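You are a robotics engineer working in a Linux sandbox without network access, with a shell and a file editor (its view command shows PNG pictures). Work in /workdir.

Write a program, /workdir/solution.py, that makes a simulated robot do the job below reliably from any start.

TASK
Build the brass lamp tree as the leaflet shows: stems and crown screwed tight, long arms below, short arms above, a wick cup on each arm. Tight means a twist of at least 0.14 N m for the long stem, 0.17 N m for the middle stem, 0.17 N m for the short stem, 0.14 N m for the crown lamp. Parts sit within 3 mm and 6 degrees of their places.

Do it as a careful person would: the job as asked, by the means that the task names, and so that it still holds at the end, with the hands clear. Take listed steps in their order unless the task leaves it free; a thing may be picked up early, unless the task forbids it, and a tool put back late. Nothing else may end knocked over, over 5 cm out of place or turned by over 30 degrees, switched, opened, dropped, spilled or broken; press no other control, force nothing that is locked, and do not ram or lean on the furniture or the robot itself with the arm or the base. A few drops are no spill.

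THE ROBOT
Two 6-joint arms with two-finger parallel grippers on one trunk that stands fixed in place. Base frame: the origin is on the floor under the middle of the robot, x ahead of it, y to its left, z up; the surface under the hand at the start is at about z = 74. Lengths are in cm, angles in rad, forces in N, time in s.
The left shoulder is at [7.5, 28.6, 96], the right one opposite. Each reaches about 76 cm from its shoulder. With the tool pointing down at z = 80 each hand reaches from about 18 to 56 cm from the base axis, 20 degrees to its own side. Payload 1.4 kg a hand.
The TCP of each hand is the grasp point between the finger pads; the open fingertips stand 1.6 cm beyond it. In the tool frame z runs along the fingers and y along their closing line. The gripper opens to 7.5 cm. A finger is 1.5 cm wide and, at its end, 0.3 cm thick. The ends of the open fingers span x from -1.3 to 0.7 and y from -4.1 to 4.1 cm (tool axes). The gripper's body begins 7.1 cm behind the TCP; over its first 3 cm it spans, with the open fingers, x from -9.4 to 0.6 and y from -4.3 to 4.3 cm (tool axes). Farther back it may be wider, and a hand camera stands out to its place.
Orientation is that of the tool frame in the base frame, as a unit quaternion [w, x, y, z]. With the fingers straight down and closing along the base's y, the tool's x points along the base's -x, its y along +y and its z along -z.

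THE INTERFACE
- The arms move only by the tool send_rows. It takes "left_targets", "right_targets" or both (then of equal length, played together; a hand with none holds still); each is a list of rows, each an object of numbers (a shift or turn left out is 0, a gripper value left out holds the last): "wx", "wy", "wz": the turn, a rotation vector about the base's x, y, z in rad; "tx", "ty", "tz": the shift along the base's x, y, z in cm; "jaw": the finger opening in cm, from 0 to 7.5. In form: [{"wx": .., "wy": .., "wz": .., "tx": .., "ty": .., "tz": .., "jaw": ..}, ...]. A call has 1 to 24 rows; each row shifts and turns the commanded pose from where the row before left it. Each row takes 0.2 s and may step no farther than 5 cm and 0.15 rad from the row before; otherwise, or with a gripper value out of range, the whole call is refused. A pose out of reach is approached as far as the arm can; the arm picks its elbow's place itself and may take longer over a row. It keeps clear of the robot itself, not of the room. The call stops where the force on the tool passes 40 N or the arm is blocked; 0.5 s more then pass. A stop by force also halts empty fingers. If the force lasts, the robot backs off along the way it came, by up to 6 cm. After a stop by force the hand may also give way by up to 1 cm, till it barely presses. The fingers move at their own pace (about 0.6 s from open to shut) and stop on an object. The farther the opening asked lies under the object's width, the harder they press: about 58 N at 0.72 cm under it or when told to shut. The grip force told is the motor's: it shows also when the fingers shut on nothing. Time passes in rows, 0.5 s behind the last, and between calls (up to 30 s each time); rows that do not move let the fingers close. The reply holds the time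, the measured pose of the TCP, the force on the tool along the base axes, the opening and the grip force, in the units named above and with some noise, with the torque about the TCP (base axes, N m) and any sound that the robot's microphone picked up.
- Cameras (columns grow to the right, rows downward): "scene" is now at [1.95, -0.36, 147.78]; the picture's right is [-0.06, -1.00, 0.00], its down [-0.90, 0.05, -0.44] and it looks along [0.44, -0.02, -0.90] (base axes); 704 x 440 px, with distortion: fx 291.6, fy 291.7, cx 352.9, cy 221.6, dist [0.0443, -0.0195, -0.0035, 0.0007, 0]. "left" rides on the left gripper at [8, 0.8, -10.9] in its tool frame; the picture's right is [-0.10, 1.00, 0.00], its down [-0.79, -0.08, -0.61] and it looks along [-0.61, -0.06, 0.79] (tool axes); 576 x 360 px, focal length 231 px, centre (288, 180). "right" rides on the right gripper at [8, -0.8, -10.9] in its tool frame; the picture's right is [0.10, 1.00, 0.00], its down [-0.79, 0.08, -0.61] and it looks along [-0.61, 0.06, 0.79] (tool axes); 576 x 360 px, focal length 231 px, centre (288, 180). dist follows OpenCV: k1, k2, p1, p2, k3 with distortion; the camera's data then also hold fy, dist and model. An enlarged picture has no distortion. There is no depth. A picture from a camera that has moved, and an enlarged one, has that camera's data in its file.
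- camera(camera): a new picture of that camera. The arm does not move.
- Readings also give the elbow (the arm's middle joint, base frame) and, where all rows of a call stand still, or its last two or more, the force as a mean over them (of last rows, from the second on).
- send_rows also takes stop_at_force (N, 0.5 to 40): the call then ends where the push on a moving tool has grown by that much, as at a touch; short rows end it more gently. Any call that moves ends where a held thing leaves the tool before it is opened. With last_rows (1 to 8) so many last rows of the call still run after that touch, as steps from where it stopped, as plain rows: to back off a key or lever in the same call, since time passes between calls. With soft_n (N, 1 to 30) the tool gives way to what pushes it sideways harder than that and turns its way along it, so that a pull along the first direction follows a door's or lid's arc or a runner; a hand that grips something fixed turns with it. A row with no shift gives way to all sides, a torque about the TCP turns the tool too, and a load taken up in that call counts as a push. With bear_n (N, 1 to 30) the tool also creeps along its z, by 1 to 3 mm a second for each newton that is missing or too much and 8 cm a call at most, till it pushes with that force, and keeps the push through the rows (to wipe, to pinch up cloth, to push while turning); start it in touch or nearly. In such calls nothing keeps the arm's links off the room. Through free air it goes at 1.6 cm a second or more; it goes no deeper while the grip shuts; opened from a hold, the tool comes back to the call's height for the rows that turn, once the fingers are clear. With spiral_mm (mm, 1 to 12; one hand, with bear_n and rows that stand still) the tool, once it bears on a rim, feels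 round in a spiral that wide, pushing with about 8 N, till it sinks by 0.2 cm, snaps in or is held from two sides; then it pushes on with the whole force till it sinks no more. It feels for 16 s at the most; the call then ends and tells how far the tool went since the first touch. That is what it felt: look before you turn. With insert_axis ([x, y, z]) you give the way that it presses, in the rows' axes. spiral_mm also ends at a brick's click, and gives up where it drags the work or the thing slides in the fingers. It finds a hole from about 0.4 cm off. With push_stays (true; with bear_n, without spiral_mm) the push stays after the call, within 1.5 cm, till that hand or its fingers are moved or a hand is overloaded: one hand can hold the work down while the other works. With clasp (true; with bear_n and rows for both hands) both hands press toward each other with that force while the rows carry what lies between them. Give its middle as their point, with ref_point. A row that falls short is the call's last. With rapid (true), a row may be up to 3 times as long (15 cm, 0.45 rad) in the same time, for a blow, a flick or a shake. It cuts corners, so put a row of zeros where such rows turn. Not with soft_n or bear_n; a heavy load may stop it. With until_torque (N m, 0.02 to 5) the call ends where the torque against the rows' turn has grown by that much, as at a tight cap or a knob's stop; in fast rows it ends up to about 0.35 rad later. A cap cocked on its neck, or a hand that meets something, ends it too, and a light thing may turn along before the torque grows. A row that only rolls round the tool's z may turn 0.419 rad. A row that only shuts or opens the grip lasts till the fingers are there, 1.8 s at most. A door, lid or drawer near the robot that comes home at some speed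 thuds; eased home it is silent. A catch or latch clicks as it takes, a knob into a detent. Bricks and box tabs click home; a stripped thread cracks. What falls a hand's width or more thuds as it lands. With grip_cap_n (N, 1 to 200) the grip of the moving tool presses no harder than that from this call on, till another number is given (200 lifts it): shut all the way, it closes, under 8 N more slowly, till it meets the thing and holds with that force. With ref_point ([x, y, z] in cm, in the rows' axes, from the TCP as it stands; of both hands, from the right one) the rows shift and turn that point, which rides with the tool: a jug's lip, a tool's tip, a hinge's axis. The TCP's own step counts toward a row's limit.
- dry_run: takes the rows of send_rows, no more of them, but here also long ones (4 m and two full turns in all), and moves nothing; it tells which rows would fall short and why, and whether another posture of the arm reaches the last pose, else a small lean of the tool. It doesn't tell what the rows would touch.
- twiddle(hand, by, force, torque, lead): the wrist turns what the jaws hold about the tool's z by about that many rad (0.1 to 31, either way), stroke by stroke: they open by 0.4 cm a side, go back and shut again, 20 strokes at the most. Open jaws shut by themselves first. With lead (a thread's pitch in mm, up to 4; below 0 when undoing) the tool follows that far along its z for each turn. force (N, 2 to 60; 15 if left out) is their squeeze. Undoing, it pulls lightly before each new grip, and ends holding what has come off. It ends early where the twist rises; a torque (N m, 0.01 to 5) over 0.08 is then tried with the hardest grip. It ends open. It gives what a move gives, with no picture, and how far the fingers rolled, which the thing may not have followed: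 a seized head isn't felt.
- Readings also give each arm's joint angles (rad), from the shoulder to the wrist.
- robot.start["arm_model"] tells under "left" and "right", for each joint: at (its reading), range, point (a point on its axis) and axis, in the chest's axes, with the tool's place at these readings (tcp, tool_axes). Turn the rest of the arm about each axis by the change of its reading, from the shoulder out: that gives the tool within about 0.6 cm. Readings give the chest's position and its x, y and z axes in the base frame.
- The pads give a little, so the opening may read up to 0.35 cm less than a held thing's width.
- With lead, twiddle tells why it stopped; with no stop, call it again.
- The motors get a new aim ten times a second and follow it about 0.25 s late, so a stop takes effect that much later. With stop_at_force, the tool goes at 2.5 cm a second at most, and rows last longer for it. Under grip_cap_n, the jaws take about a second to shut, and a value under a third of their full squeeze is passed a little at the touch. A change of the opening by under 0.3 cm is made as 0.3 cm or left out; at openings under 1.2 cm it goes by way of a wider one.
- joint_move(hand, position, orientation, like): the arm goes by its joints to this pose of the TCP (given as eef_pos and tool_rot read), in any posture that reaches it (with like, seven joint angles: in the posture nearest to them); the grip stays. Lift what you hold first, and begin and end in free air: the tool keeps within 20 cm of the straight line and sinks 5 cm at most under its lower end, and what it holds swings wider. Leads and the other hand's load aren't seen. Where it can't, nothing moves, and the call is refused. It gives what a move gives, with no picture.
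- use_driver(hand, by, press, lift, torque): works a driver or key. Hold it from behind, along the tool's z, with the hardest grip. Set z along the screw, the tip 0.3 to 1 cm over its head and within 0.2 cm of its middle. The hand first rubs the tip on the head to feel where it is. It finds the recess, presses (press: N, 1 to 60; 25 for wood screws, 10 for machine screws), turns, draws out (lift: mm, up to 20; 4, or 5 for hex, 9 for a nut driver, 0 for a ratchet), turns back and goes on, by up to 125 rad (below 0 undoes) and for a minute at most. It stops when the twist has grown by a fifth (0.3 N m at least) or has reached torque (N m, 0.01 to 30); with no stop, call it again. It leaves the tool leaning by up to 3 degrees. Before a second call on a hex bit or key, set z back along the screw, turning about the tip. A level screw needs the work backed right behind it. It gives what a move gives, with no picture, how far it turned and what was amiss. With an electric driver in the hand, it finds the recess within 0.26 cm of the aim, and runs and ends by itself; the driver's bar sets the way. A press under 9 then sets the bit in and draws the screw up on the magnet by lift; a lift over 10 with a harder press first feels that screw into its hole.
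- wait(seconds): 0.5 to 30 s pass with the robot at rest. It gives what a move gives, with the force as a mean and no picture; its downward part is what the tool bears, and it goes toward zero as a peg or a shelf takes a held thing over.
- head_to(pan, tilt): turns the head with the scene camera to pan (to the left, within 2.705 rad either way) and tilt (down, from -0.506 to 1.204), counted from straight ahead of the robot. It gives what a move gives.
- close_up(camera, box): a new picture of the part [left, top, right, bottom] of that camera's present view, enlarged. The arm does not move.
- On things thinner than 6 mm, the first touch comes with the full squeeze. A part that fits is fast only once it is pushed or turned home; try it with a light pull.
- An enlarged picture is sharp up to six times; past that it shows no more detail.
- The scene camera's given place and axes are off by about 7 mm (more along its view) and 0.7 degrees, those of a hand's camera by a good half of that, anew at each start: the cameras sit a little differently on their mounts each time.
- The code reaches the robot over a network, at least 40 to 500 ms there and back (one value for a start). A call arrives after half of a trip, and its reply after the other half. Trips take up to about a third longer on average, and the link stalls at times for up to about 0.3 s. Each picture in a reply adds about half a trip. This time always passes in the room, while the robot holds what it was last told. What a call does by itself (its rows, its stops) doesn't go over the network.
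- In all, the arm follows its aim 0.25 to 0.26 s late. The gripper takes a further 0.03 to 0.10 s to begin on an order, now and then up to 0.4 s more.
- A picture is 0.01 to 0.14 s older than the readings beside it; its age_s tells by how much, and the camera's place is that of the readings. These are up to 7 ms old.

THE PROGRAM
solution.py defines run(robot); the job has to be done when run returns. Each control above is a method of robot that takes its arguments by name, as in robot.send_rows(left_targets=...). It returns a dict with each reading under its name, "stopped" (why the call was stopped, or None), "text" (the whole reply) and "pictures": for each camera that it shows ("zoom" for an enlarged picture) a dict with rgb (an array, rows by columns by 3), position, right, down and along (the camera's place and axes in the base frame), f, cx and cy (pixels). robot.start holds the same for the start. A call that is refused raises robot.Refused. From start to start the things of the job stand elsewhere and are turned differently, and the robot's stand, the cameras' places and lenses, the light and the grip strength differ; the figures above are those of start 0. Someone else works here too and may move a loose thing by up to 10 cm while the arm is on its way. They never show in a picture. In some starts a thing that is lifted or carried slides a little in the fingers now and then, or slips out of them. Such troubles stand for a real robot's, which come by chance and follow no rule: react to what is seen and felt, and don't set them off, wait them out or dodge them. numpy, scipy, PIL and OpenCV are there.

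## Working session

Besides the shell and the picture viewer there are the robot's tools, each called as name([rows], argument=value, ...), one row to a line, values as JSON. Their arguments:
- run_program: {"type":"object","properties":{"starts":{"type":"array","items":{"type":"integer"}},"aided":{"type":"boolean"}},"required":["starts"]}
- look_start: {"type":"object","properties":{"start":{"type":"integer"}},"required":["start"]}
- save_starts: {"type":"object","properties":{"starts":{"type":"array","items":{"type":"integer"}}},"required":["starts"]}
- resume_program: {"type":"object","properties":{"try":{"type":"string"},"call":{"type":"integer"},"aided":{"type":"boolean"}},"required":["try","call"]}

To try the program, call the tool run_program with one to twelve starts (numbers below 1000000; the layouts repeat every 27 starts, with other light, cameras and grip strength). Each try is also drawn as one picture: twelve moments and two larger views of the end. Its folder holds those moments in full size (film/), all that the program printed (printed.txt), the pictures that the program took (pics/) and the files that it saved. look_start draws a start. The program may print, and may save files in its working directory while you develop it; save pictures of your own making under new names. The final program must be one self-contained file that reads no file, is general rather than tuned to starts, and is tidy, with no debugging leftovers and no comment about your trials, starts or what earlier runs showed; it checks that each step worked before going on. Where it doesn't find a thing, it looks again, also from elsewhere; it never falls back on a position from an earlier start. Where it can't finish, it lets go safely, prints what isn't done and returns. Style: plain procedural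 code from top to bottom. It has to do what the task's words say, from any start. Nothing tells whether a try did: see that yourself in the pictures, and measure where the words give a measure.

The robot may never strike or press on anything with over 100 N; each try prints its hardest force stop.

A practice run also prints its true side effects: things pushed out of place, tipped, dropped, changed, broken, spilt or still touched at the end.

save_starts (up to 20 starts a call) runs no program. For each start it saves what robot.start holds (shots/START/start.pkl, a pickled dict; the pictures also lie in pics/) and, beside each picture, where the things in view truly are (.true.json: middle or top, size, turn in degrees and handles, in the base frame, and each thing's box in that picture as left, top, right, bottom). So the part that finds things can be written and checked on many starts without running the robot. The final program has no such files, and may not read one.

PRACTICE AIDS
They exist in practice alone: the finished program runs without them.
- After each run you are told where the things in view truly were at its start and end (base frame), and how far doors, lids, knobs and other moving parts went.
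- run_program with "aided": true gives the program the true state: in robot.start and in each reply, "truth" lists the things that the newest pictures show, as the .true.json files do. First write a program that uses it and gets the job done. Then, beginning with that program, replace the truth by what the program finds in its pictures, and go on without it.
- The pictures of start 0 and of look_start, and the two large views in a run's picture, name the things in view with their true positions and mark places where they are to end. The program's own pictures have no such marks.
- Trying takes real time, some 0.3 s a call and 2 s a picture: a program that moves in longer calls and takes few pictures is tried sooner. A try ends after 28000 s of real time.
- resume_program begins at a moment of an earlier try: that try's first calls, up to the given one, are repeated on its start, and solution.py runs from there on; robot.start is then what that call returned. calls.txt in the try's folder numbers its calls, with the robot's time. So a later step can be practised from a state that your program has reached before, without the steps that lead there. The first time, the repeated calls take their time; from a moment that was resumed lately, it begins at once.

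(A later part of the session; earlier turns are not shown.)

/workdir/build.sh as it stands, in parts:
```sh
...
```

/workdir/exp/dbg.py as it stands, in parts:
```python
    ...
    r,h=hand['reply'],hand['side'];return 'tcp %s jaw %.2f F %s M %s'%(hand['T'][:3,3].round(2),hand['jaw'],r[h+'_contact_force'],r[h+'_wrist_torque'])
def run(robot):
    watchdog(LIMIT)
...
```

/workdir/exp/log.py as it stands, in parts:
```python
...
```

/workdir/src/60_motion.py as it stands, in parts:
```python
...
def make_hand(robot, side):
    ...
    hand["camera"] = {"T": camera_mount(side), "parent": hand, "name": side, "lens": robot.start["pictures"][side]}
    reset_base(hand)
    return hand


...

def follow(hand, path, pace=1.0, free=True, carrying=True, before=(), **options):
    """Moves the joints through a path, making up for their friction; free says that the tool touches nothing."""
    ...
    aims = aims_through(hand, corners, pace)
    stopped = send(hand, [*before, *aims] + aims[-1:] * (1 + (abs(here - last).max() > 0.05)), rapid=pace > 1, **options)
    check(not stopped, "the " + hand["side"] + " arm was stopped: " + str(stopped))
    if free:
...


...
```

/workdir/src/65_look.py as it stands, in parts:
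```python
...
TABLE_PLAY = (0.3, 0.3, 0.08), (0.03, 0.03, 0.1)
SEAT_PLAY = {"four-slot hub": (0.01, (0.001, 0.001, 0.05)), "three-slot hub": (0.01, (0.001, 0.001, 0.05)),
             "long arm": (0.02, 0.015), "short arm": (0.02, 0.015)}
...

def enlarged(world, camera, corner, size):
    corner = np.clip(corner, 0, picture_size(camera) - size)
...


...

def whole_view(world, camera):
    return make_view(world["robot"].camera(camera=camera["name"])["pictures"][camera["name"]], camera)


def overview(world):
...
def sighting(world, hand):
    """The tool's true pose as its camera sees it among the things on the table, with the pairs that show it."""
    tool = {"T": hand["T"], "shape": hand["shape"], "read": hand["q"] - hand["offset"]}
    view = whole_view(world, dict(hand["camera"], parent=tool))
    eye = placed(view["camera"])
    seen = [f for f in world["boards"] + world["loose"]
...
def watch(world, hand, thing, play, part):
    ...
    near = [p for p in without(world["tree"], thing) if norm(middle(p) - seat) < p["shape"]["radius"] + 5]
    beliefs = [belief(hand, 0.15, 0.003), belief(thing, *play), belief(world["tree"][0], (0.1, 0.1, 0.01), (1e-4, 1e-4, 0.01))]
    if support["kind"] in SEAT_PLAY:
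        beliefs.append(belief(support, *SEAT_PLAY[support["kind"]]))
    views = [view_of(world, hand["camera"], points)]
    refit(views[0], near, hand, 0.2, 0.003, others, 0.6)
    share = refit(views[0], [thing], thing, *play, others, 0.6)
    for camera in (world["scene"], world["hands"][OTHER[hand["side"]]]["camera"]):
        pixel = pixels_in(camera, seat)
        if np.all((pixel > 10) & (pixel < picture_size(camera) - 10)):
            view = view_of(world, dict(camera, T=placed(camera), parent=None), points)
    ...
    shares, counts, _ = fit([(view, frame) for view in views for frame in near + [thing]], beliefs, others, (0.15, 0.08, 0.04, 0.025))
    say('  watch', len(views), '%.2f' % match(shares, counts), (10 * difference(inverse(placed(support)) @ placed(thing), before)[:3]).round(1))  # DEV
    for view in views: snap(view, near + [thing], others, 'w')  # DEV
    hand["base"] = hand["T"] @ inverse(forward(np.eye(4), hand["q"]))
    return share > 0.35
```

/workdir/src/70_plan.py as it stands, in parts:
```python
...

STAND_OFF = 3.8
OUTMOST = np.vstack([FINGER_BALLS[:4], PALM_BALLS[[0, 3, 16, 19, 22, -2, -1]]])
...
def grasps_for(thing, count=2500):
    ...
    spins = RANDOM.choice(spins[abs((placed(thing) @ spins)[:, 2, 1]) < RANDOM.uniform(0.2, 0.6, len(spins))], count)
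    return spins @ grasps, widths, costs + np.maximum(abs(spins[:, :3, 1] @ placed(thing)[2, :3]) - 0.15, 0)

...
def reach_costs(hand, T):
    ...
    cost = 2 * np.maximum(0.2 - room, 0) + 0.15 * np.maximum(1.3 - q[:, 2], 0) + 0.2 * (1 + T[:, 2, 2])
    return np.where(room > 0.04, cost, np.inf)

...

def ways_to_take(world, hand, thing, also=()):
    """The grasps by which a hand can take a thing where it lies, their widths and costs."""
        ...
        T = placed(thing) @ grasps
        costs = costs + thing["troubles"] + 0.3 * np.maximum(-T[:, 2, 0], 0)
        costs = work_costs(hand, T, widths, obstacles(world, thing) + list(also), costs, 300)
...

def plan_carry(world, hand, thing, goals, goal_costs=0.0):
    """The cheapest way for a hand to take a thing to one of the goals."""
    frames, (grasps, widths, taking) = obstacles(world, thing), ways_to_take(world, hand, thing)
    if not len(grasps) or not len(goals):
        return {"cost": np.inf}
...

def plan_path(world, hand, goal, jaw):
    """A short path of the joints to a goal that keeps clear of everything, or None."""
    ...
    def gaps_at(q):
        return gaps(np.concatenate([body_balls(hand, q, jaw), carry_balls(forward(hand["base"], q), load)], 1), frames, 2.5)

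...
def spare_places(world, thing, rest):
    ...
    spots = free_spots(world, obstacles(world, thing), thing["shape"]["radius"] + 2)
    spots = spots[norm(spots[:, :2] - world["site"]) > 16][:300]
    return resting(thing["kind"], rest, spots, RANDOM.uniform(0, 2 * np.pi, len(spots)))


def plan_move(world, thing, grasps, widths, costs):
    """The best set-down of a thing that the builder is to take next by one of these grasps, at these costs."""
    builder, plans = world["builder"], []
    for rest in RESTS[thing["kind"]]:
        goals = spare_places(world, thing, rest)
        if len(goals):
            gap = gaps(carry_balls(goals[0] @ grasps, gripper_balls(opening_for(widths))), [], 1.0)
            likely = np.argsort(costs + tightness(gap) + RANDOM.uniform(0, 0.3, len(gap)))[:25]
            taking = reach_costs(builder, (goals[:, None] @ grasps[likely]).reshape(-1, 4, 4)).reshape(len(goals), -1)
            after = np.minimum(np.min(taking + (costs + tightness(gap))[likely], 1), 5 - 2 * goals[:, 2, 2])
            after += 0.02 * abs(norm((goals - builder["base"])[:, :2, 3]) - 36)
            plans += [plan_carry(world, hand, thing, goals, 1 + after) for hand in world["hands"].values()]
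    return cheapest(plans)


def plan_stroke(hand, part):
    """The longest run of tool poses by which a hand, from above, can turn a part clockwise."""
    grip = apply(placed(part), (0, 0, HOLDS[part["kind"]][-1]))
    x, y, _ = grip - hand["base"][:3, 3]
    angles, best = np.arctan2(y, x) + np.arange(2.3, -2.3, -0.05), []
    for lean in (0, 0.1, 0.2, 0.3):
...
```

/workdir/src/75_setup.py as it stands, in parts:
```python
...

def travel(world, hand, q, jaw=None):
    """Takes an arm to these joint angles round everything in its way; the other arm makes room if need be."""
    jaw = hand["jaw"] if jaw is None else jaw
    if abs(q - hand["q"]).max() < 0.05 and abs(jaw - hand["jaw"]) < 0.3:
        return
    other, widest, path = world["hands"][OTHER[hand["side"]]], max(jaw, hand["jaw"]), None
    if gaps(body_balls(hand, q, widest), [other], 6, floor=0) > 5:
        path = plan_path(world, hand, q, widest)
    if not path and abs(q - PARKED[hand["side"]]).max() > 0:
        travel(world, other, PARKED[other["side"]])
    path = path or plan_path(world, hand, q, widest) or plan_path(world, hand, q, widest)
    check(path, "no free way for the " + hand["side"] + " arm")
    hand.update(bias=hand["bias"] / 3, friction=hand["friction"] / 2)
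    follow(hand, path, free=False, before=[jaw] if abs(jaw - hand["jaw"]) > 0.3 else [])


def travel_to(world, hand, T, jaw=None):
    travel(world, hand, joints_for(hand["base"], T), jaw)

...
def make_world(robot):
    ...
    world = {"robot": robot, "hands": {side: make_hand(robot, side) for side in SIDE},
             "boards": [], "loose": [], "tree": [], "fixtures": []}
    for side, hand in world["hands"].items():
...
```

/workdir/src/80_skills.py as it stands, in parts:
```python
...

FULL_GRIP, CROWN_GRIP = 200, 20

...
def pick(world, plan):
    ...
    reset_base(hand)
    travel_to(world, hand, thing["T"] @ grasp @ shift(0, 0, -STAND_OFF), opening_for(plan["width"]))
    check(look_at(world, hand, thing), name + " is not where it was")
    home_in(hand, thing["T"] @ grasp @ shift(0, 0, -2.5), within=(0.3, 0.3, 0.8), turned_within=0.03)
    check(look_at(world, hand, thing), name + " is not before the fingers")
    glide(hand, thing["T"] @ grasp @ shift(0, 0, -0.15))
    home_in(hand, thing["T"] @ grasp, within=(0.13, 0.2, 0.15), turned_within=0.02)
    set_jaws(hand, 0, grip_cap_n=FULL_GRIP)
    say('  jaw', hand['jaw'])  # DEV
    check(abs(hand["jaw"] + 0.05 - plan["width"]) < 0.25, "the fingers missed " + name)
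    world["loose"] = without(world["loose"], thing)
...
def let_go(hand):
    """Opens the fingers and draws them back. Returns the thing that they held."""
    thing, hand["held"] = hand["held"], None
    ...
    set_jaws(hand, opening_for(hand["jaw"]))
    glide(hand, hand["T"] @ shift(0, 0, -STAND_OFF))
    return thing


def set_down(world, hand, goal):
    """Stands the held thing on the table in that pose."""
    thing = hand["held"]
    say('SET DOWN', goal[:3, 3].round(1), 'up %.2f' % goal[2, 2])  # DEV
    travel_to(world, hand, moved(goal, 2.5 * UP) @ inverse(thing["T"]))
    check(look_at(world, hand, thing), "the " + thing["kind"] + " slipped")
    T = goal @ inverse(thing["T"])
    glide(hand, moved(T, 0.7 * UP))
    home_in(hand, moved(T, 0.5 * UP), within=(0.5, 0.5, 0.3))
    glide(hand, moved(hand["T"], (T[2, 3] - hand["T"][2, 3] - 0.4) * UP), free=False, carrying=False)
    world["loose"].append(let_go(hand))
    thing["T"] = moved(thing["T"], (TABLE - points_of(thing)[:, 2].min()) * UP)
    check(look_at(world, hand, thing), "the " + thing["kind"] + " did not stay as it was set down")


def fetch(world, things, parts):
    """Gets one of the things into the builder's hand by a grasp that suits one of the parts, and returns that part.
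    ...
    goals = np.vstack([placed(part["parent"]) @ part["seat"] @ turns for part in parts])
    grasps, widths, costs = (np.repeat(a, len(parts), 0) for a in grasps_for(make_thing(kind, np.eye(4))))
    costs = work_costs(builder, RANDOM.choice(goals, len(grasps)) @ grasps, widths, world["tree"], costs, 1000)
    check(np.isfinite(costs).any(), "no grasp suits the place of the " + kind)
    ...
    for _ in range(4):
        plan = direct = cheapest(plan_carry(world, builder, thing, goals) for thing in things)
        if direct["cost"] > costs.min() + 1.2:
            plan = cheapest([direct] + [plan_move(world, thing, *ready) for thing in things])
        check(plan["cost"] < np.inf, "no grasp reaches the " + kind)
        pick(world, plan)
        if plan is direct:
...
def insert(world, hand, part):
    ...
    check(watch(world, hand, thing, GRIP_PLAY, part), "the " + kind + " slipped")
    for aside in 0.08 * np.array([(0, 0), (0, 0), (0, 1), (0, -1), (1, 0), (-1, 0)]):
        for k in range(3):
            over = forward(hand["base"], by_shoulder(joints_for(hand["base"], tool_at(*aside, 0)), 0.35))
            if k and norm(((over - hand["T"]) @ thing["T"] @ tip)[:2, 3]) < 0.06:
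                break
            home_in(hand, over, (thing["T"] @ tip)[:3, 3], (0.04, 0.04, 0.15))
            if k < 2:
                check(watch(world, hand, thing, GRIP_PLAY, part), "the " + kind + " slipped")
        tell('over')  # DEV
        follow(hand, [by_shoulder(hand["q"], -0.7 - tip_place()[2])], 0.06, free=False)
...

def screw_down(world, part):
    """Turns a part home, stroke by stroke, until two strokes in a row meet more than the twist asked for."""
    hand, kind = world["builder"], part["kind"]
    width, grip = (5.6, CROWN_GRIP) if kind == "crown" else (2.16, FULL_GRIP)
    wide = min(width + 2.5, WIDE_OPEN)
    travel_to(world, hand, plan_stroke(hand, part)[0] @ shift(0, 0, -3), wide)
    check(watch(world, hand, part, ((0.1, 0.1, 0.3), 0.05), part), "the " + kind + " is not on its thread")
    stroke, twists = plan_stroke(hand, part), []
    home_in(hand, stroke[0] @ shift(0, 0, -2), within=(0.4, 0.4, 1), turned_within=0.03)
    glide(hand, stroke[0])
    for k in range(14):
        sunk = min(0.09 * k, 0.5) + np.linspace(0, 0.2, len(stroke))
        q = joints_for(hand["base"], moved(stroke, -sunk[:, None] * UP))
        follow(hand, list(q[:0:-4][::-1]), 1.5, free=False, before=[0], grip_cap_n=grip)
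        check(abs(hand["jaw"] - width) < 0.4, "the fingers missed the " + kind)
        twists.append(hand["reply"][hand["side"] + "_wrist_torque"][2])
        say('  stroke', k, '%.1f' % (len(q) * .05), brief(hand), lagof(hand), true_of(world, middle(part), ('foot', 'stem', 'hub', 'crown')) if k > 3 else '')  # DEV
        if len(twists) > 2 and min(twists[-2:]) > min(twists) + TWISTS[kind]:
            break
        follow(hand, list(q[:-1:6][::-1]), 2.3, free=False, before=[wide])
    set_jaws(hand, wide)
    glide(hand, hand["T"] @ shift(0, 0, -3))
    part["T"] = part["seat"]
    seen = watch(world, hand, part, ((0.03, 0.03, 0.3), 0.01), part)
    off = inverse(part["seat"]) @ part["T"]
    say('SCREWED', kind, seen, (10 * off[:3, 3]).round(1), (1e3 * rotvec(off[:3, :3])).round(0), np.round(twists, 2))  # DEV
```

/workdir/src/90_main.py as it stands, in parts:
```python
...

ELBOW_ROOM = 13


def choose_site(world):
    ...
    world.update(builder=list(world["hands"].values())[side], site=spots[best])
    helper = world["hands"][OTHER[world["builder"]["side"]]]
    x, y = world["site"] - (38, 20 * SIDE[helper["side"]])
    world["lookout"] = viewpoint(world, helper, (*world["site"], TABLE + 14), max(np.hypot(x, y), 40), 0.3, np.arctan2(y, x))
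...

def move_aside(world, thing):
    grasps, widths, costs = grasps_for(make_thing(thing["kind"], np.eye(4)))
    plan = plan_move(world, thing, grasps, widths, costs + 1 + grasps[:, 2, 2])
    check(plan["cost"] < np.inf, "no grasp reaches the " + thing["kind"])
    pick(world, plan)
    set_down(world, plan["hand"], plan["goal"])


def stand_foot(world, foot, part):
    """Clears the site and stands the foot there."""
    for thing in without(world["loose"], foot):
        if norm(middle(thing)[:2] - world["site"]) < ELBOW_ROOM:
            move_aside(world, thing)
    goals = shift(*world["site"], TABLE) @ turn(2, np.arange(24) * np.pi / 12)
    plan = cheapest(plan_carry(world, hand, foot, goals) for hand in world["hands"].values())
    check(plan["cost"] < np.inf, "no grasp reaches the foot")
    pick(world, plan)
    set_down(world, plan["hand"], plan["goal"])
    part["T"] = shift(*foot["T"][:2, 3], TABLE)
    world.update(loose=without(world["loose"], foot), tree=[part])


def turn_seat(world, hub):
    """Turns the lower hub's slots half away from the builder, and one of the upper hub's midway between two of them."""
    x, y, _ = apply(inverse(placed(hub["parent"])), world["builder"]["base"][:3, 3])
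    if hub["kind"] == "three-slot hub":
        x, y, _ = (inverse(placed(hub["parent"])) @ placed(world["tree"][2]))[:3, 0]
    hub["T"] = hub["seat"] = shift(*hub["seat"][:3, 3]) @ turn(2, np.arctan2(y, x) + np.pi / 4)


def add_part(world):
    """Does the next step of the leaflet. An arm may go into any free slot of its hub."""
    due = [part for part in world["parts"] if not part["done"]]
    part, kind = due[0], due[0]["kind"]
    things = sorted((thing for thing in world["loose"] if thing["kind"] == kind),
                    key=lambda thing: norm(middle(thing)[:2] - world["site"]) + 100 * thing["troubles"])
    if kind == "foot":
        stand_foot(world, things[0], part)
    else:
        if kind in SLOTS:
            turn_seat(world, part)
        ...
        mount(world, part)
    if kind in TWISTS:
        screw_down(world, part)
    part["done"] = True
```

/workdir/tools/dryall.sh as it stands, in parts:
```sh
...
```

```bash
cd /workdir && python - <<'E'
import sys;sys.path.insert(0,'tools');from ed import *
# ---- motion
sub('''def follow(hand, path, pace=1.0, free=True, carrying=True, before=(), **options):''','''def follow(hand, path, pace=1.0, free=True, carrying=True, before=(), may_stop=False, **options):''')
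sub('''    check(not stopped, "the "''','''    check(may_stop or not stopped, "the "''')
# ---- looking
fn('enlarged','''
def picture_in(world, reply, camera, name):
    if camera["name"] in SIDE:
        take_readings(world["hands"][camera["name"]], reply)
    return reply["pictures"][name]


def enlarged(world, camera, corner, size):
    corner = np.clip(corner, 0, picture_size(camera) - size)
    reply = world["robot"].close_up(camera=camera["name"], box=np.r_[corner, corner + size].tolist())
    return picture_in(world, reply, camera, "zoom")
''')
fn('whole_view','''
def whole_view(world, camera):
    return make_view(picture_in(world, world["robot"].camera(camera=camera["name"]), camera, camera["name"]), camera)
''')
sub('''    tool = {"T": hand["T"], "shape": hand["shape"], "read": hand["q"] - hand["offset"]}
    view = whole_view(world, dict(hand["camera"], parent=tool))
''','''    view = whole_view(world, dict(hand["camera"]))
    tool = view["camera"]["parent"] = {"T": hand["T"], "shape": hand["shape"], "read": hand["q"] - hand["offset"]}
''')
fn('look_at','''
def refit_thing(view, hand, thing, play, others):
    """Fits a thing to a view; one in the hand may have turned between the fingers."""
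    given, best = thing["T"], (0, thing["T"])
    turns = [(1, 0)] + [(axis, sense * angle) for angle in (0.2, 0.45) for axis in (1, 0, 2) for sense in (1, -1)]
    for axis, angle in turns if thing is hand["held"] else turns[:1]:
        thing["T"] = shift(0, 0, 1) @ turn(axis, angle) @ shift(0, 0, -1) @ given
        share = refit(view, [thing], thing, *play, others) - 0.1 * abs(angle)
        best = max(best, (share, thing["T"]), key=lambda b: b[0])
        if best[0] > 0.66:
            break
    thing["T"] = best[1] if best[0] > 0.4 else given
    return best[0]


def look_at(world, hand, thing):
    """Whether the hand's camera shows a thing about where it is believed to be; notes just where."""
    view = view_of(world, hand["camera"], points_of(thing), 1.0)
    return refit_thing(view, hand, thing, GRIP_PLAY if thing is hand["held"] else TABLE_PLAY, frames_in(world)) > 0.48
''')
sub('''    beliefs = [belief(hand, 0.15, 0.003), belief(thing, *play), belief(world["tree"][0], (0.1, 0.1, 0.01), (1e-4, 1e-4, 0.01))]
    if support["kind"] in SEAT_PLAY:
        beliefs.append(belief(support, *SEAT_PLAY[support["kind"]]))
    views = [view_of(world, hand["camera"], points)]
    refit(views[0], near, hand, 0.2, 0.003, others, 0.6)
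    share = refit(views[0], [thing], thing, *play, others, 0.6)
''','''    views = [view_of(world, hand["camera"], points)]
    beliefs = [belief(hand, 0.15, 0.003), belief(world["tree"][0], *FOOT_PLAY)]
    refit(views[0], near, hand, 0.2, 0.003, others, 0.8)
    refit_thing(views[0], hand, thing, play, others)
    beliefs += [belief(thing, *play)] + [belief(link, *SEAT_PLAY[link["kind"]]) for link in lineage(support) if link["kind"] in SEAT_PLAY]
''')
sub('''    say('  watch', len(views), '%.2f' % match(shares, counts), (10''','''    say('  watch', len(views), '%.2f' % match(shares, counts), shares[len(near)::len(near) + 1].round(2), counts[len(near)::len(near) + 1], (10''')
sub('''    return share > 0.35
''','''    return match(shares[len(near)::len(near) + 1], counts[len(near)::len(near) + 1]) > 0.48
''')
sub('''SEAT_PLAY = {''','''FOOT_PLAY = (0.1, 0.1, 0.01), (1e-4, 1e-4, 0.01)
SEAT_PLAY = {''')
# ---- planning
fn('plan_path','''
def plan_path(world, hand, goal, jaw, caution):
    """A short path of the joints to a goal that keeps clear of everything, the wider the more caution, or None."""
    frames, start = obstacles(world) + [world["hands"][OTHER[hand["side"]]]], hand["q"]
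    load = np.zeros((0, 4))
    if hand["held"]:
        points = apply(hand["held"]["T"], skin(hand["held"]["shape"]))
        load = np.insert(points[::len(points) // 50 + 1], 3, 0.1, 1)

    def gaps_at(q):
        return gaps(np.concatenate([body_balls(hand, q, jaw), carry_balls(forward(hand["base"], q), load)], 1), frames, 3)

    def gaps_needed(q):
        from_ends = norm(forward(hand["base"], q)[:, None, :3, 3] - T[:, :3, 3])
        return np.minimum((end_gaps + 0.2 * caution * from_ends).min(1), 0.6 + 2 * caution)

    ends = np.array([start, goal])
    T, end_gaps = forward(hand["base"], ends), gaps_at(ends)
    end_gaps = np.minimum(end_gaps, (0.4 + 0.4 * caution) * end_gaps) - 0.1
    count = int(25 / caution)
    offsets = np.vstack([[4 * UP, 10 * UP], RANDOM.normal((0, 0, 4), (6, 6, 4), (count, 3))])
    beside = [joints_for(hand["base"], moved(T, offset)) for offset in offsets]
    raised = [ends - [0, up, -inward, 0, 0, 0] for up, inward in ((0.12, 0), (0.3, 0), (0.5, 0.2), (0.7, 0.1), (0.2, -0.4))]
    mixed = np.clip(RANDOM.uniform(0, 1, (3 * count, 1)) + RANDOM.normal(0, 0.25, (3 * count, 6)), 0, 1)
    mixed = start + mixed * (goal - start) + RANDOM.normal(0, 0.12, mixed.shape)
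    mixed -= RANDOM.uniform(0, 1, mixed.shape) ** 2 * [0, 0.8, 0.3, 0, 0, 0]
    nodes = np.vstack([*beside, *raised, mixed])
    over_table = forward(hand["base"], nodes)[:, 0, 3] > world["table"][:, 0].min() + 3
    nodes = nodes[(joint_room(hand, nodes) > 0.02) & (over_table | (hand["held"] is None) | (caution < 1))]
    nodes = np.vstack([ends, nodes[gaps_at(nodes) > gaps_needed(nodes) + 0.2]])
    lengths = cdist(nodes * [2, 2, 1.5, 1, 1, 0.7], nodes * [2, 2, 1.5, 1, 1, 0.7]) + 0.25
    checked = set()
    for _ in range(8 * count):
        before, route = dijkstra(lengths, indices=0, return_predecessors=True)[1], [1]
        if before[1] < 0:
            return None
        while route[0]:
            route.insert(0, before[route[0]])
        for a, b in [edge for edge in zip(route, route[1:]) if edge not in checked]:
            q = np.linspace(nodes[a], nodes[b], int(abs(nodes[b] - nodes[a]).max() / 0.04) + 3)
            if np.any(gaps_at(q) < gaps_needed(q)):
                lengths[a, b] = lengths[b, a] = 0
                lengths[:, [a, b]] *= 1.1
                break
            checked.add((a, b))
        else:
            return list(nodes[route[1:]])
    return None
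''')
fn('travel','''
def travel(world, hand, q, jaw=None):
    """Takes an arm to these joint angles round everything in its way; the other arm makes room if need be."""
    jaw = hand["jaw"] if jaw is None else jaw
    if abs(q - hand["q"]).max() < 0.05 and abs(jaw - hand["jaw"]) < 0.3:
        return
    other, widest, path = world["hands"][OTHER[hand["side"]]], max(jaw, hand["jaw"]), None
    if gaps(body_balls(hand, q, widest), [other], 6, floor=0) > 5:
        path = plan_path(world, hand, q, widest, 1)
    if not path and abs(q - PARKED[hand["side"]]).max() > 0:
        travel(world, other, PARKED[other["side"]])
    for caution in (1, 0.6, 0.3, 0.15):
        path = path or plan_path(world, hand, q, widest, caution)
        if not path: say('NOPATH', caution)  # DEV
    check(path, "no free way for the " + hand["side"] + " arm")
    hand.update(bias=hand["bias"] / 3, friction=hand["friction"] / 2)
    follow(hand, path, free=False, after=[jaw] if abs(jaw - hand["jaw"]) > 0.3 else [])
''')
sub('''    other, widest, path = world["hands"][OTHER[hand["side"]]], max(jaw, hand["jaw"]), None
    if gaps(body_balls(hand, q, widest), [other], 6, floor=0) > 5:
        path = plan_path(world, hand, q, widest, 1)''','''    other, path = world["hands"][OTHER[hand["side"]]], None
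    if gaps(body_balls(hand, q, jaw), [other], 6, floor=0) > 5:
        path = plan_path(world, hand, q, 1)''')
sub('q, widest, caution)','q, caution)');sub('goal, jaw, caution','goal, caution');sub('np.concatenate([body_balls(hand, q, jaw), carry','np.concatenate([body_balls(hand, q, hand["jaw"]), carry')
sub('before=(), may_stop','before=(), after=(), may_stop');sub('[*before, *aims] +','[*before, *aims, *after] +')
fn('plan_move','''
def plan_move(world, thing, grasps, widths, costs):
    """The best set-down of a thing that the builder is to take next by one of these grasps, at these costs."""
    builder, goals, later = world["builder"], [], []
    for rest in RESTS[thing["kind"]]:
        places = spare_places(world, thing, rest)
        k, g = RANDOM.integers(len(places), size=20000), RANDOM.integers(len(grasps), size=20000)
        taking = work_costs(builder, places[k] @ grasps[g], widths[g], obstacles(world, thing) + [world["crown room"]], costs[g], 600)
        goals.append(places)
        later.append(6 - 2 * places[:, 2, 2])
        np.minimum.at(later[-1], k, taking)
    goals = np.vstack(goals)
    later = 1 + np.concatenate(later) + 0.02 * abs(norm((goals - builder["base"])[:, :2, 3]) - 38)
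    return cheapest(plan_carry(world, hand, thing, goals, later) for hand in world["hands"].values())
'''.replace('crown room','tree room'))
sub('''    spots = spots[norm(spots[:, :2] - world["site"]) > 16][:300]
''','''    spots = spots[norm(spots[:, :2] - world["site"]) > 16][:200]
    check(len(spots), "no room on the table for the " + thing["kind"])
''')
sub('''    return spins @ grasps, widths, costs + np.maximum(abs(spins[:, :3, 1] @ placed(thing)[2, :3]) - 0.15, 0)''','''    return spins @ grasps, widths, costs''')
sub('''    return np.where(room > 0.04, cost, np.inf)''','''    return np.where(room > 0.04, cost + 0.6 * np.maximum(abs(T[:, 2, 1]) - 0.15, 0), np.inf)''')
# ---- skills
sub('''thing["T"] @ grasp @ shift(0, 0, -STAND_OFF), opening''','''moved(thing["T"] @ grasp, STAND_OFF * UP), opening''')
sub('''    home_in(hand, thing["T"] @ grasp @ shift(0, 0, -2.5), within=(0.3, 0.3, 0.8), turned_within=0.03)''','''    home_in(hand, moved(thing["T"] @ grasp, 2.8 * UP), within=(0.3, 0.3, 0.8), turned_within=0.03)''')
sub('''    glide(hand, thing["T"] @ grasp @ shift(0, 0, -0.15))
    home_in(hand, thing["T"] @ grasp, within=(0.13, 0.2, 0.15), turned_within=0.02)''','''    glide(hand, moved(thing["T"] @ grasp, 0.1 * UP))
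    home_in(hand, thing["T"] @ grasp, (0, 0, 1), (0.15, 0.15, 0.13), 0.02)''')
sub('''    check(abs(hand["jaw"] + 0.05 - plan["width"]) < 0.25,''','''    check(max(0.25, plan["width"] - 1) < hand["jaw"] < plan["width"] + 0.3,''')
sub('''    reset_base(hand)
    travel_to(world, hand, moved(thing''','''    reset_base(hand)
    world["in work"] = thing
    travel_to(world, hand, moved(thing''')
sub('''    glide(hand, hand["T"] @ shift(0, 0, -STAND_OFF))
''','''    glide(hand, moved(hand["T"], STAND_OFF * UP))
''')
sub('''draws them back''','''lifts them''')
fn('set_down','''
def set_down(world, hand, goal):
    """Stands the held thing on the table in that pose; by feel, if the camera can't make it out."""
    thing = hand["held"]
    say('SET DOWN', goal[:3, 3].round(1), 'up %.2f' % goal[2, 2])  # DEV
    travel_to(world, hand, moved(goal, STAND_OFF * UP) @ inverse(thing["T"]))
    seen, T = look_at(world, hand, thing), goal @ inverse(thing["T"])
    if seen:
        glide(hand, moved(T, 0.7 * UP))
        home_in(hand, moved(T, 0.5 * UP), within=(0.5, 0.5, 0.3))
    touch = {} if seen else {"stop_at_force": 12, "may_stop": True}
    glide(hand, moved(hand["T"], (T[2, 3] - hand["T"][2, 3] - 0.4) * UP), free=False, carrying=False, **touch)
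    world["loose"].append(let_go(hand))
    thing["T"] = moved(thing["T"], (TABLE - points_of(thing)[:, 2].min()) * UP)
    check(look_at(world, hand, thing), "the " + thing["kind"] + " did not stay as it was set down")
''')
sub('''    grasps, widths, costs = (np.repeat(a, len(parts), 0) for a in grasps_for(make_thing(kind, np.eye(4))))
    costs = work_costs(builder, RANDOM.choice(goals, len(grasps)) @ grasps, widths, world["tree"], costs, 1000)''','''    grasps, widths, costs = grasps_for(make_thing(kind, np.eye(4)), 6000)
    costs = work_costs(builder, RANDOM.choice(goals, len(grasps)) @ grasps, widths, world["tree"], 2 * costs, 3000)''')
sub('''plan_carry(world, builder, thing, goals) for thing in things)''','''plan_carry(world, builder, thing, goals, care=1) for thing in things)''')
sub('''def plan_carry(world, hand, thing, goals, goal_costs=0.0):
    """The cheapest way for a hand to take a thing to one of the goals."""''','''def plan_carry(world, hand, thing, goals, goal_costs=0.0, care=0):
    """The cheapest way for a hand to take a thing to one of the goals; with care, a firm grasp counts for more."""''')
sub('ways_to_take(world, hand, thing)\n','ways_to_take(world, hand, thing, care)\n');sub('def ways_to_take(world, hand, thing, also=())','def ways_to_take(world, hand, thing, care, also=())')
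sub('''costs = costs + thing["troubles"] +''','''costs = (1 + care) * costs + RANDOM.uniform(0, thing["troubles"], count) +''')
sub('''        check(plan["cost"] < np.inf, "no grasp reaches the " + kind)
        pick(world, plan)''','''        if plan["cost"] == np.inf:
            around = sorted(without(world["loose"], things[0]), key=lambda other: norm(middle(other) - middle(things[0])))
            check(around, "no grasp reaches the " + kind)
            move_aside(world, around[0])
            continue
        pick(world, plan)''')
fn('move_aside','')
sub('''def fetch(''','''def move_aside(world, thing):
    grasps, widths, costs = grasps_for(make_thing(thing["kind"], np.eye(4)))
    plan = plan_move(world, thing, grasps, widths, costs + 1 + grasps[:, 2, 2])
    check(plan["cost"] < np.inf, "no grasp reaches the " + thing["kind"])
    pick(world, plan)
    set_down(world, plan["hand"], plan["goal"])


def fetch(''')
sub('''        for k in range(3):
            over = forward(hand["base"], by_shoulder(joints_for(hand["base"], tool_at(*aside, 0)), 0.35))
            if k and norm(((over - hand["T"]) @ thing["T"] @ tip)[:2, 3]) < 0.06:
                break
            home_in(hand, over, (thing["T"] @ tip)[:3, 3], (0.04, 0.04, 0.15))
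            if k < 2:
                check(watch(world, hand, thing, GRIP_PLAY, part), "the " + kind + " slipped")
''','''        for k in range(3):
            over = forward(hand["base"], by_shoulder(joints_for(hand["base"], tool_at(*aside, 0)), np.clip(tip_place()[2], 0.25, 0.45)))
            if k and norm(((over - hand["T"]) @ thing["T"] @ tip)[:2, 3]) < 0.05:
                break
            home_in(hand, over, (thing["T"] @ tip)[:3, 3], (0.04, 0.04, 0.15))
            if k < 2:
                check(watch(world, hand, thing, GRIP_PLAY, part), "the " + kind + " slipped")
''')
sub('''    for aside in 0.08''','''    home_in(hand, tool_at(0, 0, 0.9), (thing["T"] @ tip)[:3, 3], (0.3, 0.3, 0.4), 0.02)
    for aside in 0.08''')
fn('mount','''
def is_seated(world, part, highest=0.2):
    """Whether the cameras show a part upright on its seat, or at most so high above it; None if they don't show it."""
    if not watch(world, world["builder"], part, ((0.1, 0.1, 0.3), 0.05), part):
        return None
    off = inverse(part["seat"]) @ part["T"]
    say('SEAT', part['kind'], (10 * off[:3, 3]).round(1), (1e3 * rotvec(off[:3, :3])).round(0))  # DEV
    return bool(norm(off[:2, 3]) < 0.25 and -0.3 < off[2, 3] < highest and angle_between(off[:3, 2], UP) < 0.09)


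def mount(world, part):
    """Puts the thing in the builder's hand in as a part of the tree, and sees that it sits there."""
    hand, kind = world["builder"], part["kind"]
    travel(world, world["helper"], world["lookout"], WIDE_OPEN)
    insert(world, hand, part)
    part["T"] = inverse(placed(part["parent"])) @ placed(hand["held"])
    world["tree"].append(part)
    let_go(hand)
    check(is_seated(world, part, UNSCREWED if kind in TWISTS else 0.2), "the " + kind + " does not sit in its place")
''')
sub('FULL_GRIP, CROWN_GRIP = 200, 20','FULL_GRIP, CROWN_GRIP = 200, 30\nPITCH, UNSCREWED = 0.125, 0.8')
fn('screw_down','''
def screw_down(world, part):
    """Turns a part home in long strokes, and at last bit by bit, until the twist has grown well beyond the one asked for."""
    hand, kind = world["builder"], part["kind"]
    width, grip = (5.6, CROWN_GRIP) if kind == "crown" else (2.16, FULL_GRIP)
    wide = min(width + 2.5, WIDE_OPEN)
    travel(world, world["helper"], world["lookout"], WIDE_OPEN)
    travel_to(world, hand, moved(plan_stroke(hand, part)[0], 2.8 * UP), wide)
    check(is_seated(world, part, UNSCREWED), "the " + kind + " is not on its thread")
    stroke, height = plan_stroke(hand, part), (inverse(part["seat"]) @ part["T"])[2, 3]
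    home_in(hand, moved(stroke[0], 2 * UP), within=(0.4, 0.4, 1), turned_within=0.03)
    glide(hand, stroke[0])
    twists, sunk, at = [], 0, 0
    for _ in range(60):
        easy_steps = int((height - 0.1 - sunk) / PITCH * 2 * np.pi / STROKE_STEP)
        end = min(at + max(easy_steps, 11), len(stroke) - 1)
        depths = np.minimum(sunk + (np.arange(len(stroke)) - at) * STROKE_STEP / (2 * np.pi) * PITCH, height)
        q = joints_for(hand["base"], moved(stroke, -(depths + 0.1)[:, None] * UP))
        follow(hand, list(q[end:at:-4][::-1]), 1.5, free=False, before=[0] * (at == 0), may_stop=True, grip_cap_n=grip)
        check(abs(hand["jaw"] - width) < 0.5, "the fingers missed the " + kind)
        twists.append(hand["reply"][hand["side"] + "_wrist_torque"][2])
        say('  stroke', at, end, '%.2f' % sunk, brief(hand), lagof(hand), true_of(world, middle(part), ('foot', 'hub', kind)) if easy_steps < 11 else '')  # DEV
        world["free twists"] += twists[-1:] if easy_steps > 11 else []
        tight = len(twists) > 1 and min(twists[-2:]) > np.median(world["free twists"]) + 1.15 * TWISTS[kind]
        if tight:
            break
        sunk, at = depths[end], end
        if end > len(stroke) - 6:
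            follow(hand, list(q[:end:6][::-1]), 2.3, free=False, before=[wide])
            at = 0
    set_jaws(hand, wide)
    glide(hand, moved(hand["T"], 3 * UP))
    part["T"] = part["seat"]
    check(tight, "the " + kind + " does not get tight")
''')
sub('''    grip = apply(placed(part), (0, 0, HOLDS[part["kind"]][-1]))''','''    grip = apply(placed(part), (0, 0, next(iter(HOLDS[part["kind"]]))))''')
sub('np.arange(2.3, -2.3, -0.05)','np.arange(2.3, -2.3, -STROKE_STEP)');sub('STAND_OFF = 3.8','STAND_OFF, STROKE_STEP = 3.8, 0.05')
sub('''"boards": [], "loose": [], "tree": [], "fixtures": []}''','''"boards": [], "loose": [], "tree": [], "fixtures": [], "parts": lamp_tree(), "in work": None, "free twists": [0.08]}''')
sub('''    helper = world["hands"][OTHER[world["builder"]["side"]]]
''','''    helper = world["helper"] = world["hands"][OTHER[world["builder"]["side"]]]
    world["tree room"] = {"T": shift(*world["site"], TABLE), "shape": TREE_ROOM}
''')
sub('''ELBOW_ROOM = 13
''','''ELBOW_ROOM = 13
TREE_ROOM = turned((11.2, 0), (11.2, 16), (8.5, 16.5), (8.5, 23.2), (3, 23.5), (3, 28.5))
''')
fn('stand_foot','''
def stand_foot(world, foot, part):
    """Moves the things that the tree would stand in the way of, and stands the foot on the site."""
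    for thing in sorted(without(world["loose"], foot), key=lambda thing: norm(middle(thing)[:2] - world["site"])):
        hands = world["builder"], world["helper"]
        if (norm(middle(thing)[:2] - world["site"]) < ELBOW_ROOM
                or not any(len(ways_to_take(world, hand, thing, 0, [world["tree room"]])[0]) > 5 for hand in hands)):
            if any(len(ways_to_take(world, hand, thing, 0)[0]) for hand in hands):
                move_aside(world, thing)
    goals = shift(*world["site"], TABLE) @ turn(2, np.arange(24) * np.pi / 12)
    plan = cheapest(plan_carry(world, hand, foot, goals) for hand in world["hands"].values())
    if plan["cost"] == np.inf:
        move_aside(world, foot)
        plan = plan_carry(world, world["builder"], foot, goals)
    check(plan["cost"] < np.inf, "no grasp takes the foot to its site")
    pick(world, plan)
    set_down(world, plan["hand"], plan["goal"])
    part["T"] = shift(*foot["T"][:2, 3], TABLE)
    world.update(loose=without(world["loose"], foot), tree=[part])
''')
fn('add_part','''
def add_part(world):
    """Does the next step of the leaflet. An arm may go into any free slot of its hub."""
    due = [part for part in world["tree"] + world["parts"] if not part["done"]]
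    part, kind = due[0], due[0]["kind"]
    if not any(part is other for other in world["tree"]):
        things = sorted((thing for thing in world["loose"] if thing["kind"] == kind),
                        key=lambda thing: norm(middle(thing)[:2] - world["site"]) + 100 * thing["troubles"])
        check(things, "no " + kind + " is to be seen")
        if kind == "foot":
            stand_foot(world, things[0], part)
        elif kind in ARM_REACH:
            part = fetch(world, things, [other for other in due if other["kind"] == kind])
            mount(world, part)
        else:
            if kind in SLOTS:
                turn_seat(world, part)
            mount(world, fetch(world, things[:1], [part]))
    if kind in TWISTS:
        screw_down(world, part)
        find_tree(world)
        check(is_seated(world, part), "the " + kind + " is not screwed home")
    part["done"], world["in work"] = True, None


def run(robot):
    world, shaken = make_world(robot), False
    choose_site(world)
    for _ in range(len(world["parts"]) + MOST_TROUBLES):
        save(world, 'w%d' % STATE['n'])  # DEV
        try:
            if shaken:
                recover(world)
            shaken = False
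            if all(part["done"] for part in world["parts"]):
                break
            add_part(world)
        except (RuntimeError, robot.Refused) as trouble:
            say('TROUBLE', trouble)  # DEV
            shaken = True
''')
sub('ELBOW_ROOM = 13','ELBOW_ROOM, MOST_TROUBLES = 13, 30')
E
cat > src/85_recover.py <<'E'
# ---------------------------------------------------------------- looking again

def turn_to_arms(view, hub, arms, others):
    """Turns a hub about its axis until the arms in it lie on the view's edges."""
    given, tries = hub["T"], []
    for angle in wrap(np.arange(0, 2 * np.pi / SLOTS[hub["kind"]] if len(arms) == SLOTS[hub["kind"]] else 2 * np.pi, 0.08)):
        hub["T"] = given @ turn(2, angle)
        shares, counts, _ = fit([(view, arm) for arm in arms], [belief(hub, *SEAT_PLAY[hub["kind"]])], others, (0.25, 0.1))
        tries.append((match(shares, counts), hub["T"]))
        if tries[0][0] > 0.72:
            break
    say('  arms', np.round([t[0] for t in tries], 2))  # DEV
    hub["T"] = max(tries, key=lambda t: t[0])[1]


def find_tree(world):
    """Measures anew where the tree stands and how its hubs are turned, for it may slide and spin on the table."""
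    hand, foot = world["builder"], world["tree"][0]
    if len(world["tree"]) < 3:
        return
    travel(world, hand, viewpoint(world, hand, apply(foot["T"], (0, 0, 16)), 26, 0.9, away=world["scene"]), WIDE_OPEN)
    points, others = apply(foot["T"], skin(TREE_ROOM)[::20]), frames_in(world)
    trunk = [part for part in world["tree"] if part["kind"] not in ("cup", *ARM_REACH)]
    views = [view_of(world, dict(camera, T=placed(camera), parent=None), points) for camera in (world["scene"], hand["camera"])]
    for view in views:
        refit(view, trunk, view["camera"], 0.3, 0.002, others, 1.5)
    for hub in (part for part in world["tree"] if part["kind"] in SLOTS):
        arms = [part for part in world["tree"] if part["parent"] is hub]
        if arms:
            turn_to_arms(views[0], hub, arms, others)
        else:
            turn_to_slots(views, hub, others)
        fit([(view, part) for view in views for part in [hub] + arms], [belief(hub, *SEAT_PLAY[hub["kind"]])], others, (0.1, 0.05))
        say('HUB', hub['kind'], 'yaw %.1f' % np.degrees(np.arctan2(*placed(hub)[1::-1, 0])), true_of(world, middle(hub), (hub['kind'],)))  # DEV
    for view in views: snap(view, world['tree'], others, 'tree')  # DEV


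def recover(world):
    raise KeyError("no recovery yet")


E
python - <<'E'
import sys;sys.path.insert(0,'/workdir/tools');from ed import *
sub(', away=world["scene"])',')')
E
cat > exp/e9.py <<'E'
LIMIT=5000
trial=_run
E
sed -i 's/^def run(robot):/_run=run\ndef run(robot):/' exp/dbg.py
cat > tools/dry_more.py <<'E'
def true_of(*a): return ''
_sr=R.send_rows
def send_rows(s,**k):
    out=_sr(s,**k)
    for h in SIDE: out[h+'_wrist_torque']=[0,0,.1+.3*(STATE.get('strokes',0)>18)]
    if k.get('rapid'): STATE['strokes']=STATE.get('strokes',0)+1
    return out
R.send_rows=send_rows
_sd=screw_down
def screw_down(w,p):
    STATE['strokes']=0;r.width=5.6 if p['kind']=='crown' else 2.16;STATE['h']=.5;_sd(w,p);STATE['h']=0;w['tree'][0]['T']=w['tree'][0]['T']@turn(2,-RANDOM.uniform(0,1))
for k in WEIGHTS: WEIGHTS[k]=0
FRICTION_BY_LEVER*=0;USUAL_BIAS*=0
def watch(w,h,t,play,part):
    if t is part: part['T']=part['seat']@shift(0,0,STATE.get('h',0))
    return True
def view_of(w,c,*a): return {'camera':c}
refit=turn_to_slots=turn_to_arms=fit=snap=lambda *a,**k:1
E
sed -i 's/\/Error\/{e=$0}/\/TROUBLE\/{e=$0} \/Error\/{if(e=="")e=$0} \/NOPATH\/{t=t" np"$NF}/; s/$NF>1.6/$NF>2.2/' tools/dryall.sh
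bash build.sh exp/e9.py; bash tools/dryall.sh
```

```text
0 right [ 36.4 -17. ] D 33.1 crowd 2.5  picks 29 1533s] 13  longs=2.61 longa=2.32 shorta=3.69 np1 
1 right [ 34.7 -14.7] D 32.5 crowd 3.4  picks 15 861s] 7  [298 861s] TROUBLE no long arm is to be seen
2 left [34.3 22.1] D 29.4 crowd 0.7  picks 30 1480s] 26  middles=2.31 
3 right [ 29.4 -48. ] D 29.5 crowd 1.4  picks 27 1426s] 19  longs=2.44 shorta=8.04 shorta=3.68 
4 right [ 35.1 -37.4] D 30.0 crowd 2.1  picks 24 1306s] 35  np1 
5 right [31.7 -9.9] D 32.6 crowd 1.3  picks 25 1333s] 31  middles=2.41 longa=4.47 np1 np1 np1 np1 
6 right [27.9 -3.7] D 34.2 crowd 2.1  picks 21 1009s] 44  crownl=5.20 middles=2.62 np1 shorta=8.09 shorta=7.98 shorta=7.99 shorta=8.01 [358 1009s] TROUBLE the short arm does not come to hand
7 right [ 39.7 -25.1] D 34.0 crowd 3.8  picks 34 1612s] 45  longs=8.05 longs=7.93 longs=4.12 longa=2.22 shorta=8.34 shorta=8.21 shorta=3.93 
8 right [ 36.  -13.6] D 34.2 crowd 3.4  picks 28 1464s] 60  longs=2.71 np1 np1 np1 
9 right [ 31.3 -45.2] D 29.5 crowd 1.4  picks 27 1375s] 57  longs=2.27 middles=2.25 shorts=2.66 
10 right [29.6 -6.2] D 33.5 crowd 1.2  picks 26 1220s] 72  np1 longa=4.37 longa=2.45 np1 np1 
11 right [ 32.2 -44.2] D 29.8 crowd 1.3  picks 26 1351s] 67  middles=2.65 shorta=8.14 shorta=8.00 shorta=2.49 
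12 right [ 39.7 -37.6] D 34.5 crowd 2.1  picks 30 1543s] 86  longs=2.38 middles=5.48 np1 longa=3.86 np1 
13 right [ 34.3 -40.7] D 30.2 crowd 2.2  picks 28 1470s] 80  cupr=3.71 longa=2.34 np1 
14 right [32.5 -8.9] D 33.9 crowd 1.3  picks 25 1310s] 95  longs=3.17 shorts=2.76 cupr=2.36 np1 
15 right [ 36.4 -18.5] D 32.5 crowd 2.6  picks 27 1408s] 91  longa=8.60 longa=2.67 shorta=2.47 
16 right [ 34.1 -46.6] D 32.7 crowd 1.4  picks 27 1330s] 106  longs=2.92 np1 shorta=2.42 np1 
17 left [33.1 45.4] D 31.2 crowd 1.4  picks 27 1447s] 102  np1 
18 right [ 39.3 -40.1] D 34.8 crowd 3.2  picks 29 1496s] 116  longa=2.23 middles=2.21 shorts=2.29 
19 right [ 40.2 -26.2] D 34.4 crowd 2.8  picks 25 1331s] 114  longs=2.32 
20 right [25.1 -4.3] D 32.0 crowd 2.1  picks 27 1341s] 127  np1 np0.6 np0.3 shorta=3.50 shorta=2.76 
21 right [34.5 -9. ] D 35.3 crowd 2.3  picks 26 1278s] 122  longs=2.66 np1 np1 
22 right [ 34.8 -18. ] D 31.2 crowd 2.4  picks 28 1403s] 137  
23 right [ 35.2 -19.2] D 31.2 crowd 2.6  picks 18 907s] 129  longa=9.32 longa=9.31 longa=9.26 longa=9.32 [318 907s] TROUBLE the long arm does not come to hand
24 right [29.8 -7.7] D 32.6 crowd 1.2  picks 18 926s] 144  longs=2.30 np1 shorta=4.88 shorta=4.85 shorta=4.88 shorta=4.90 [323 926s] TROUBLE the short arm does not come to hand
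25 right [ 28.1 -49.9] D 29.7 crowd 1.5  picks 26 1399s] 139  shorta=2.78 np1 
```

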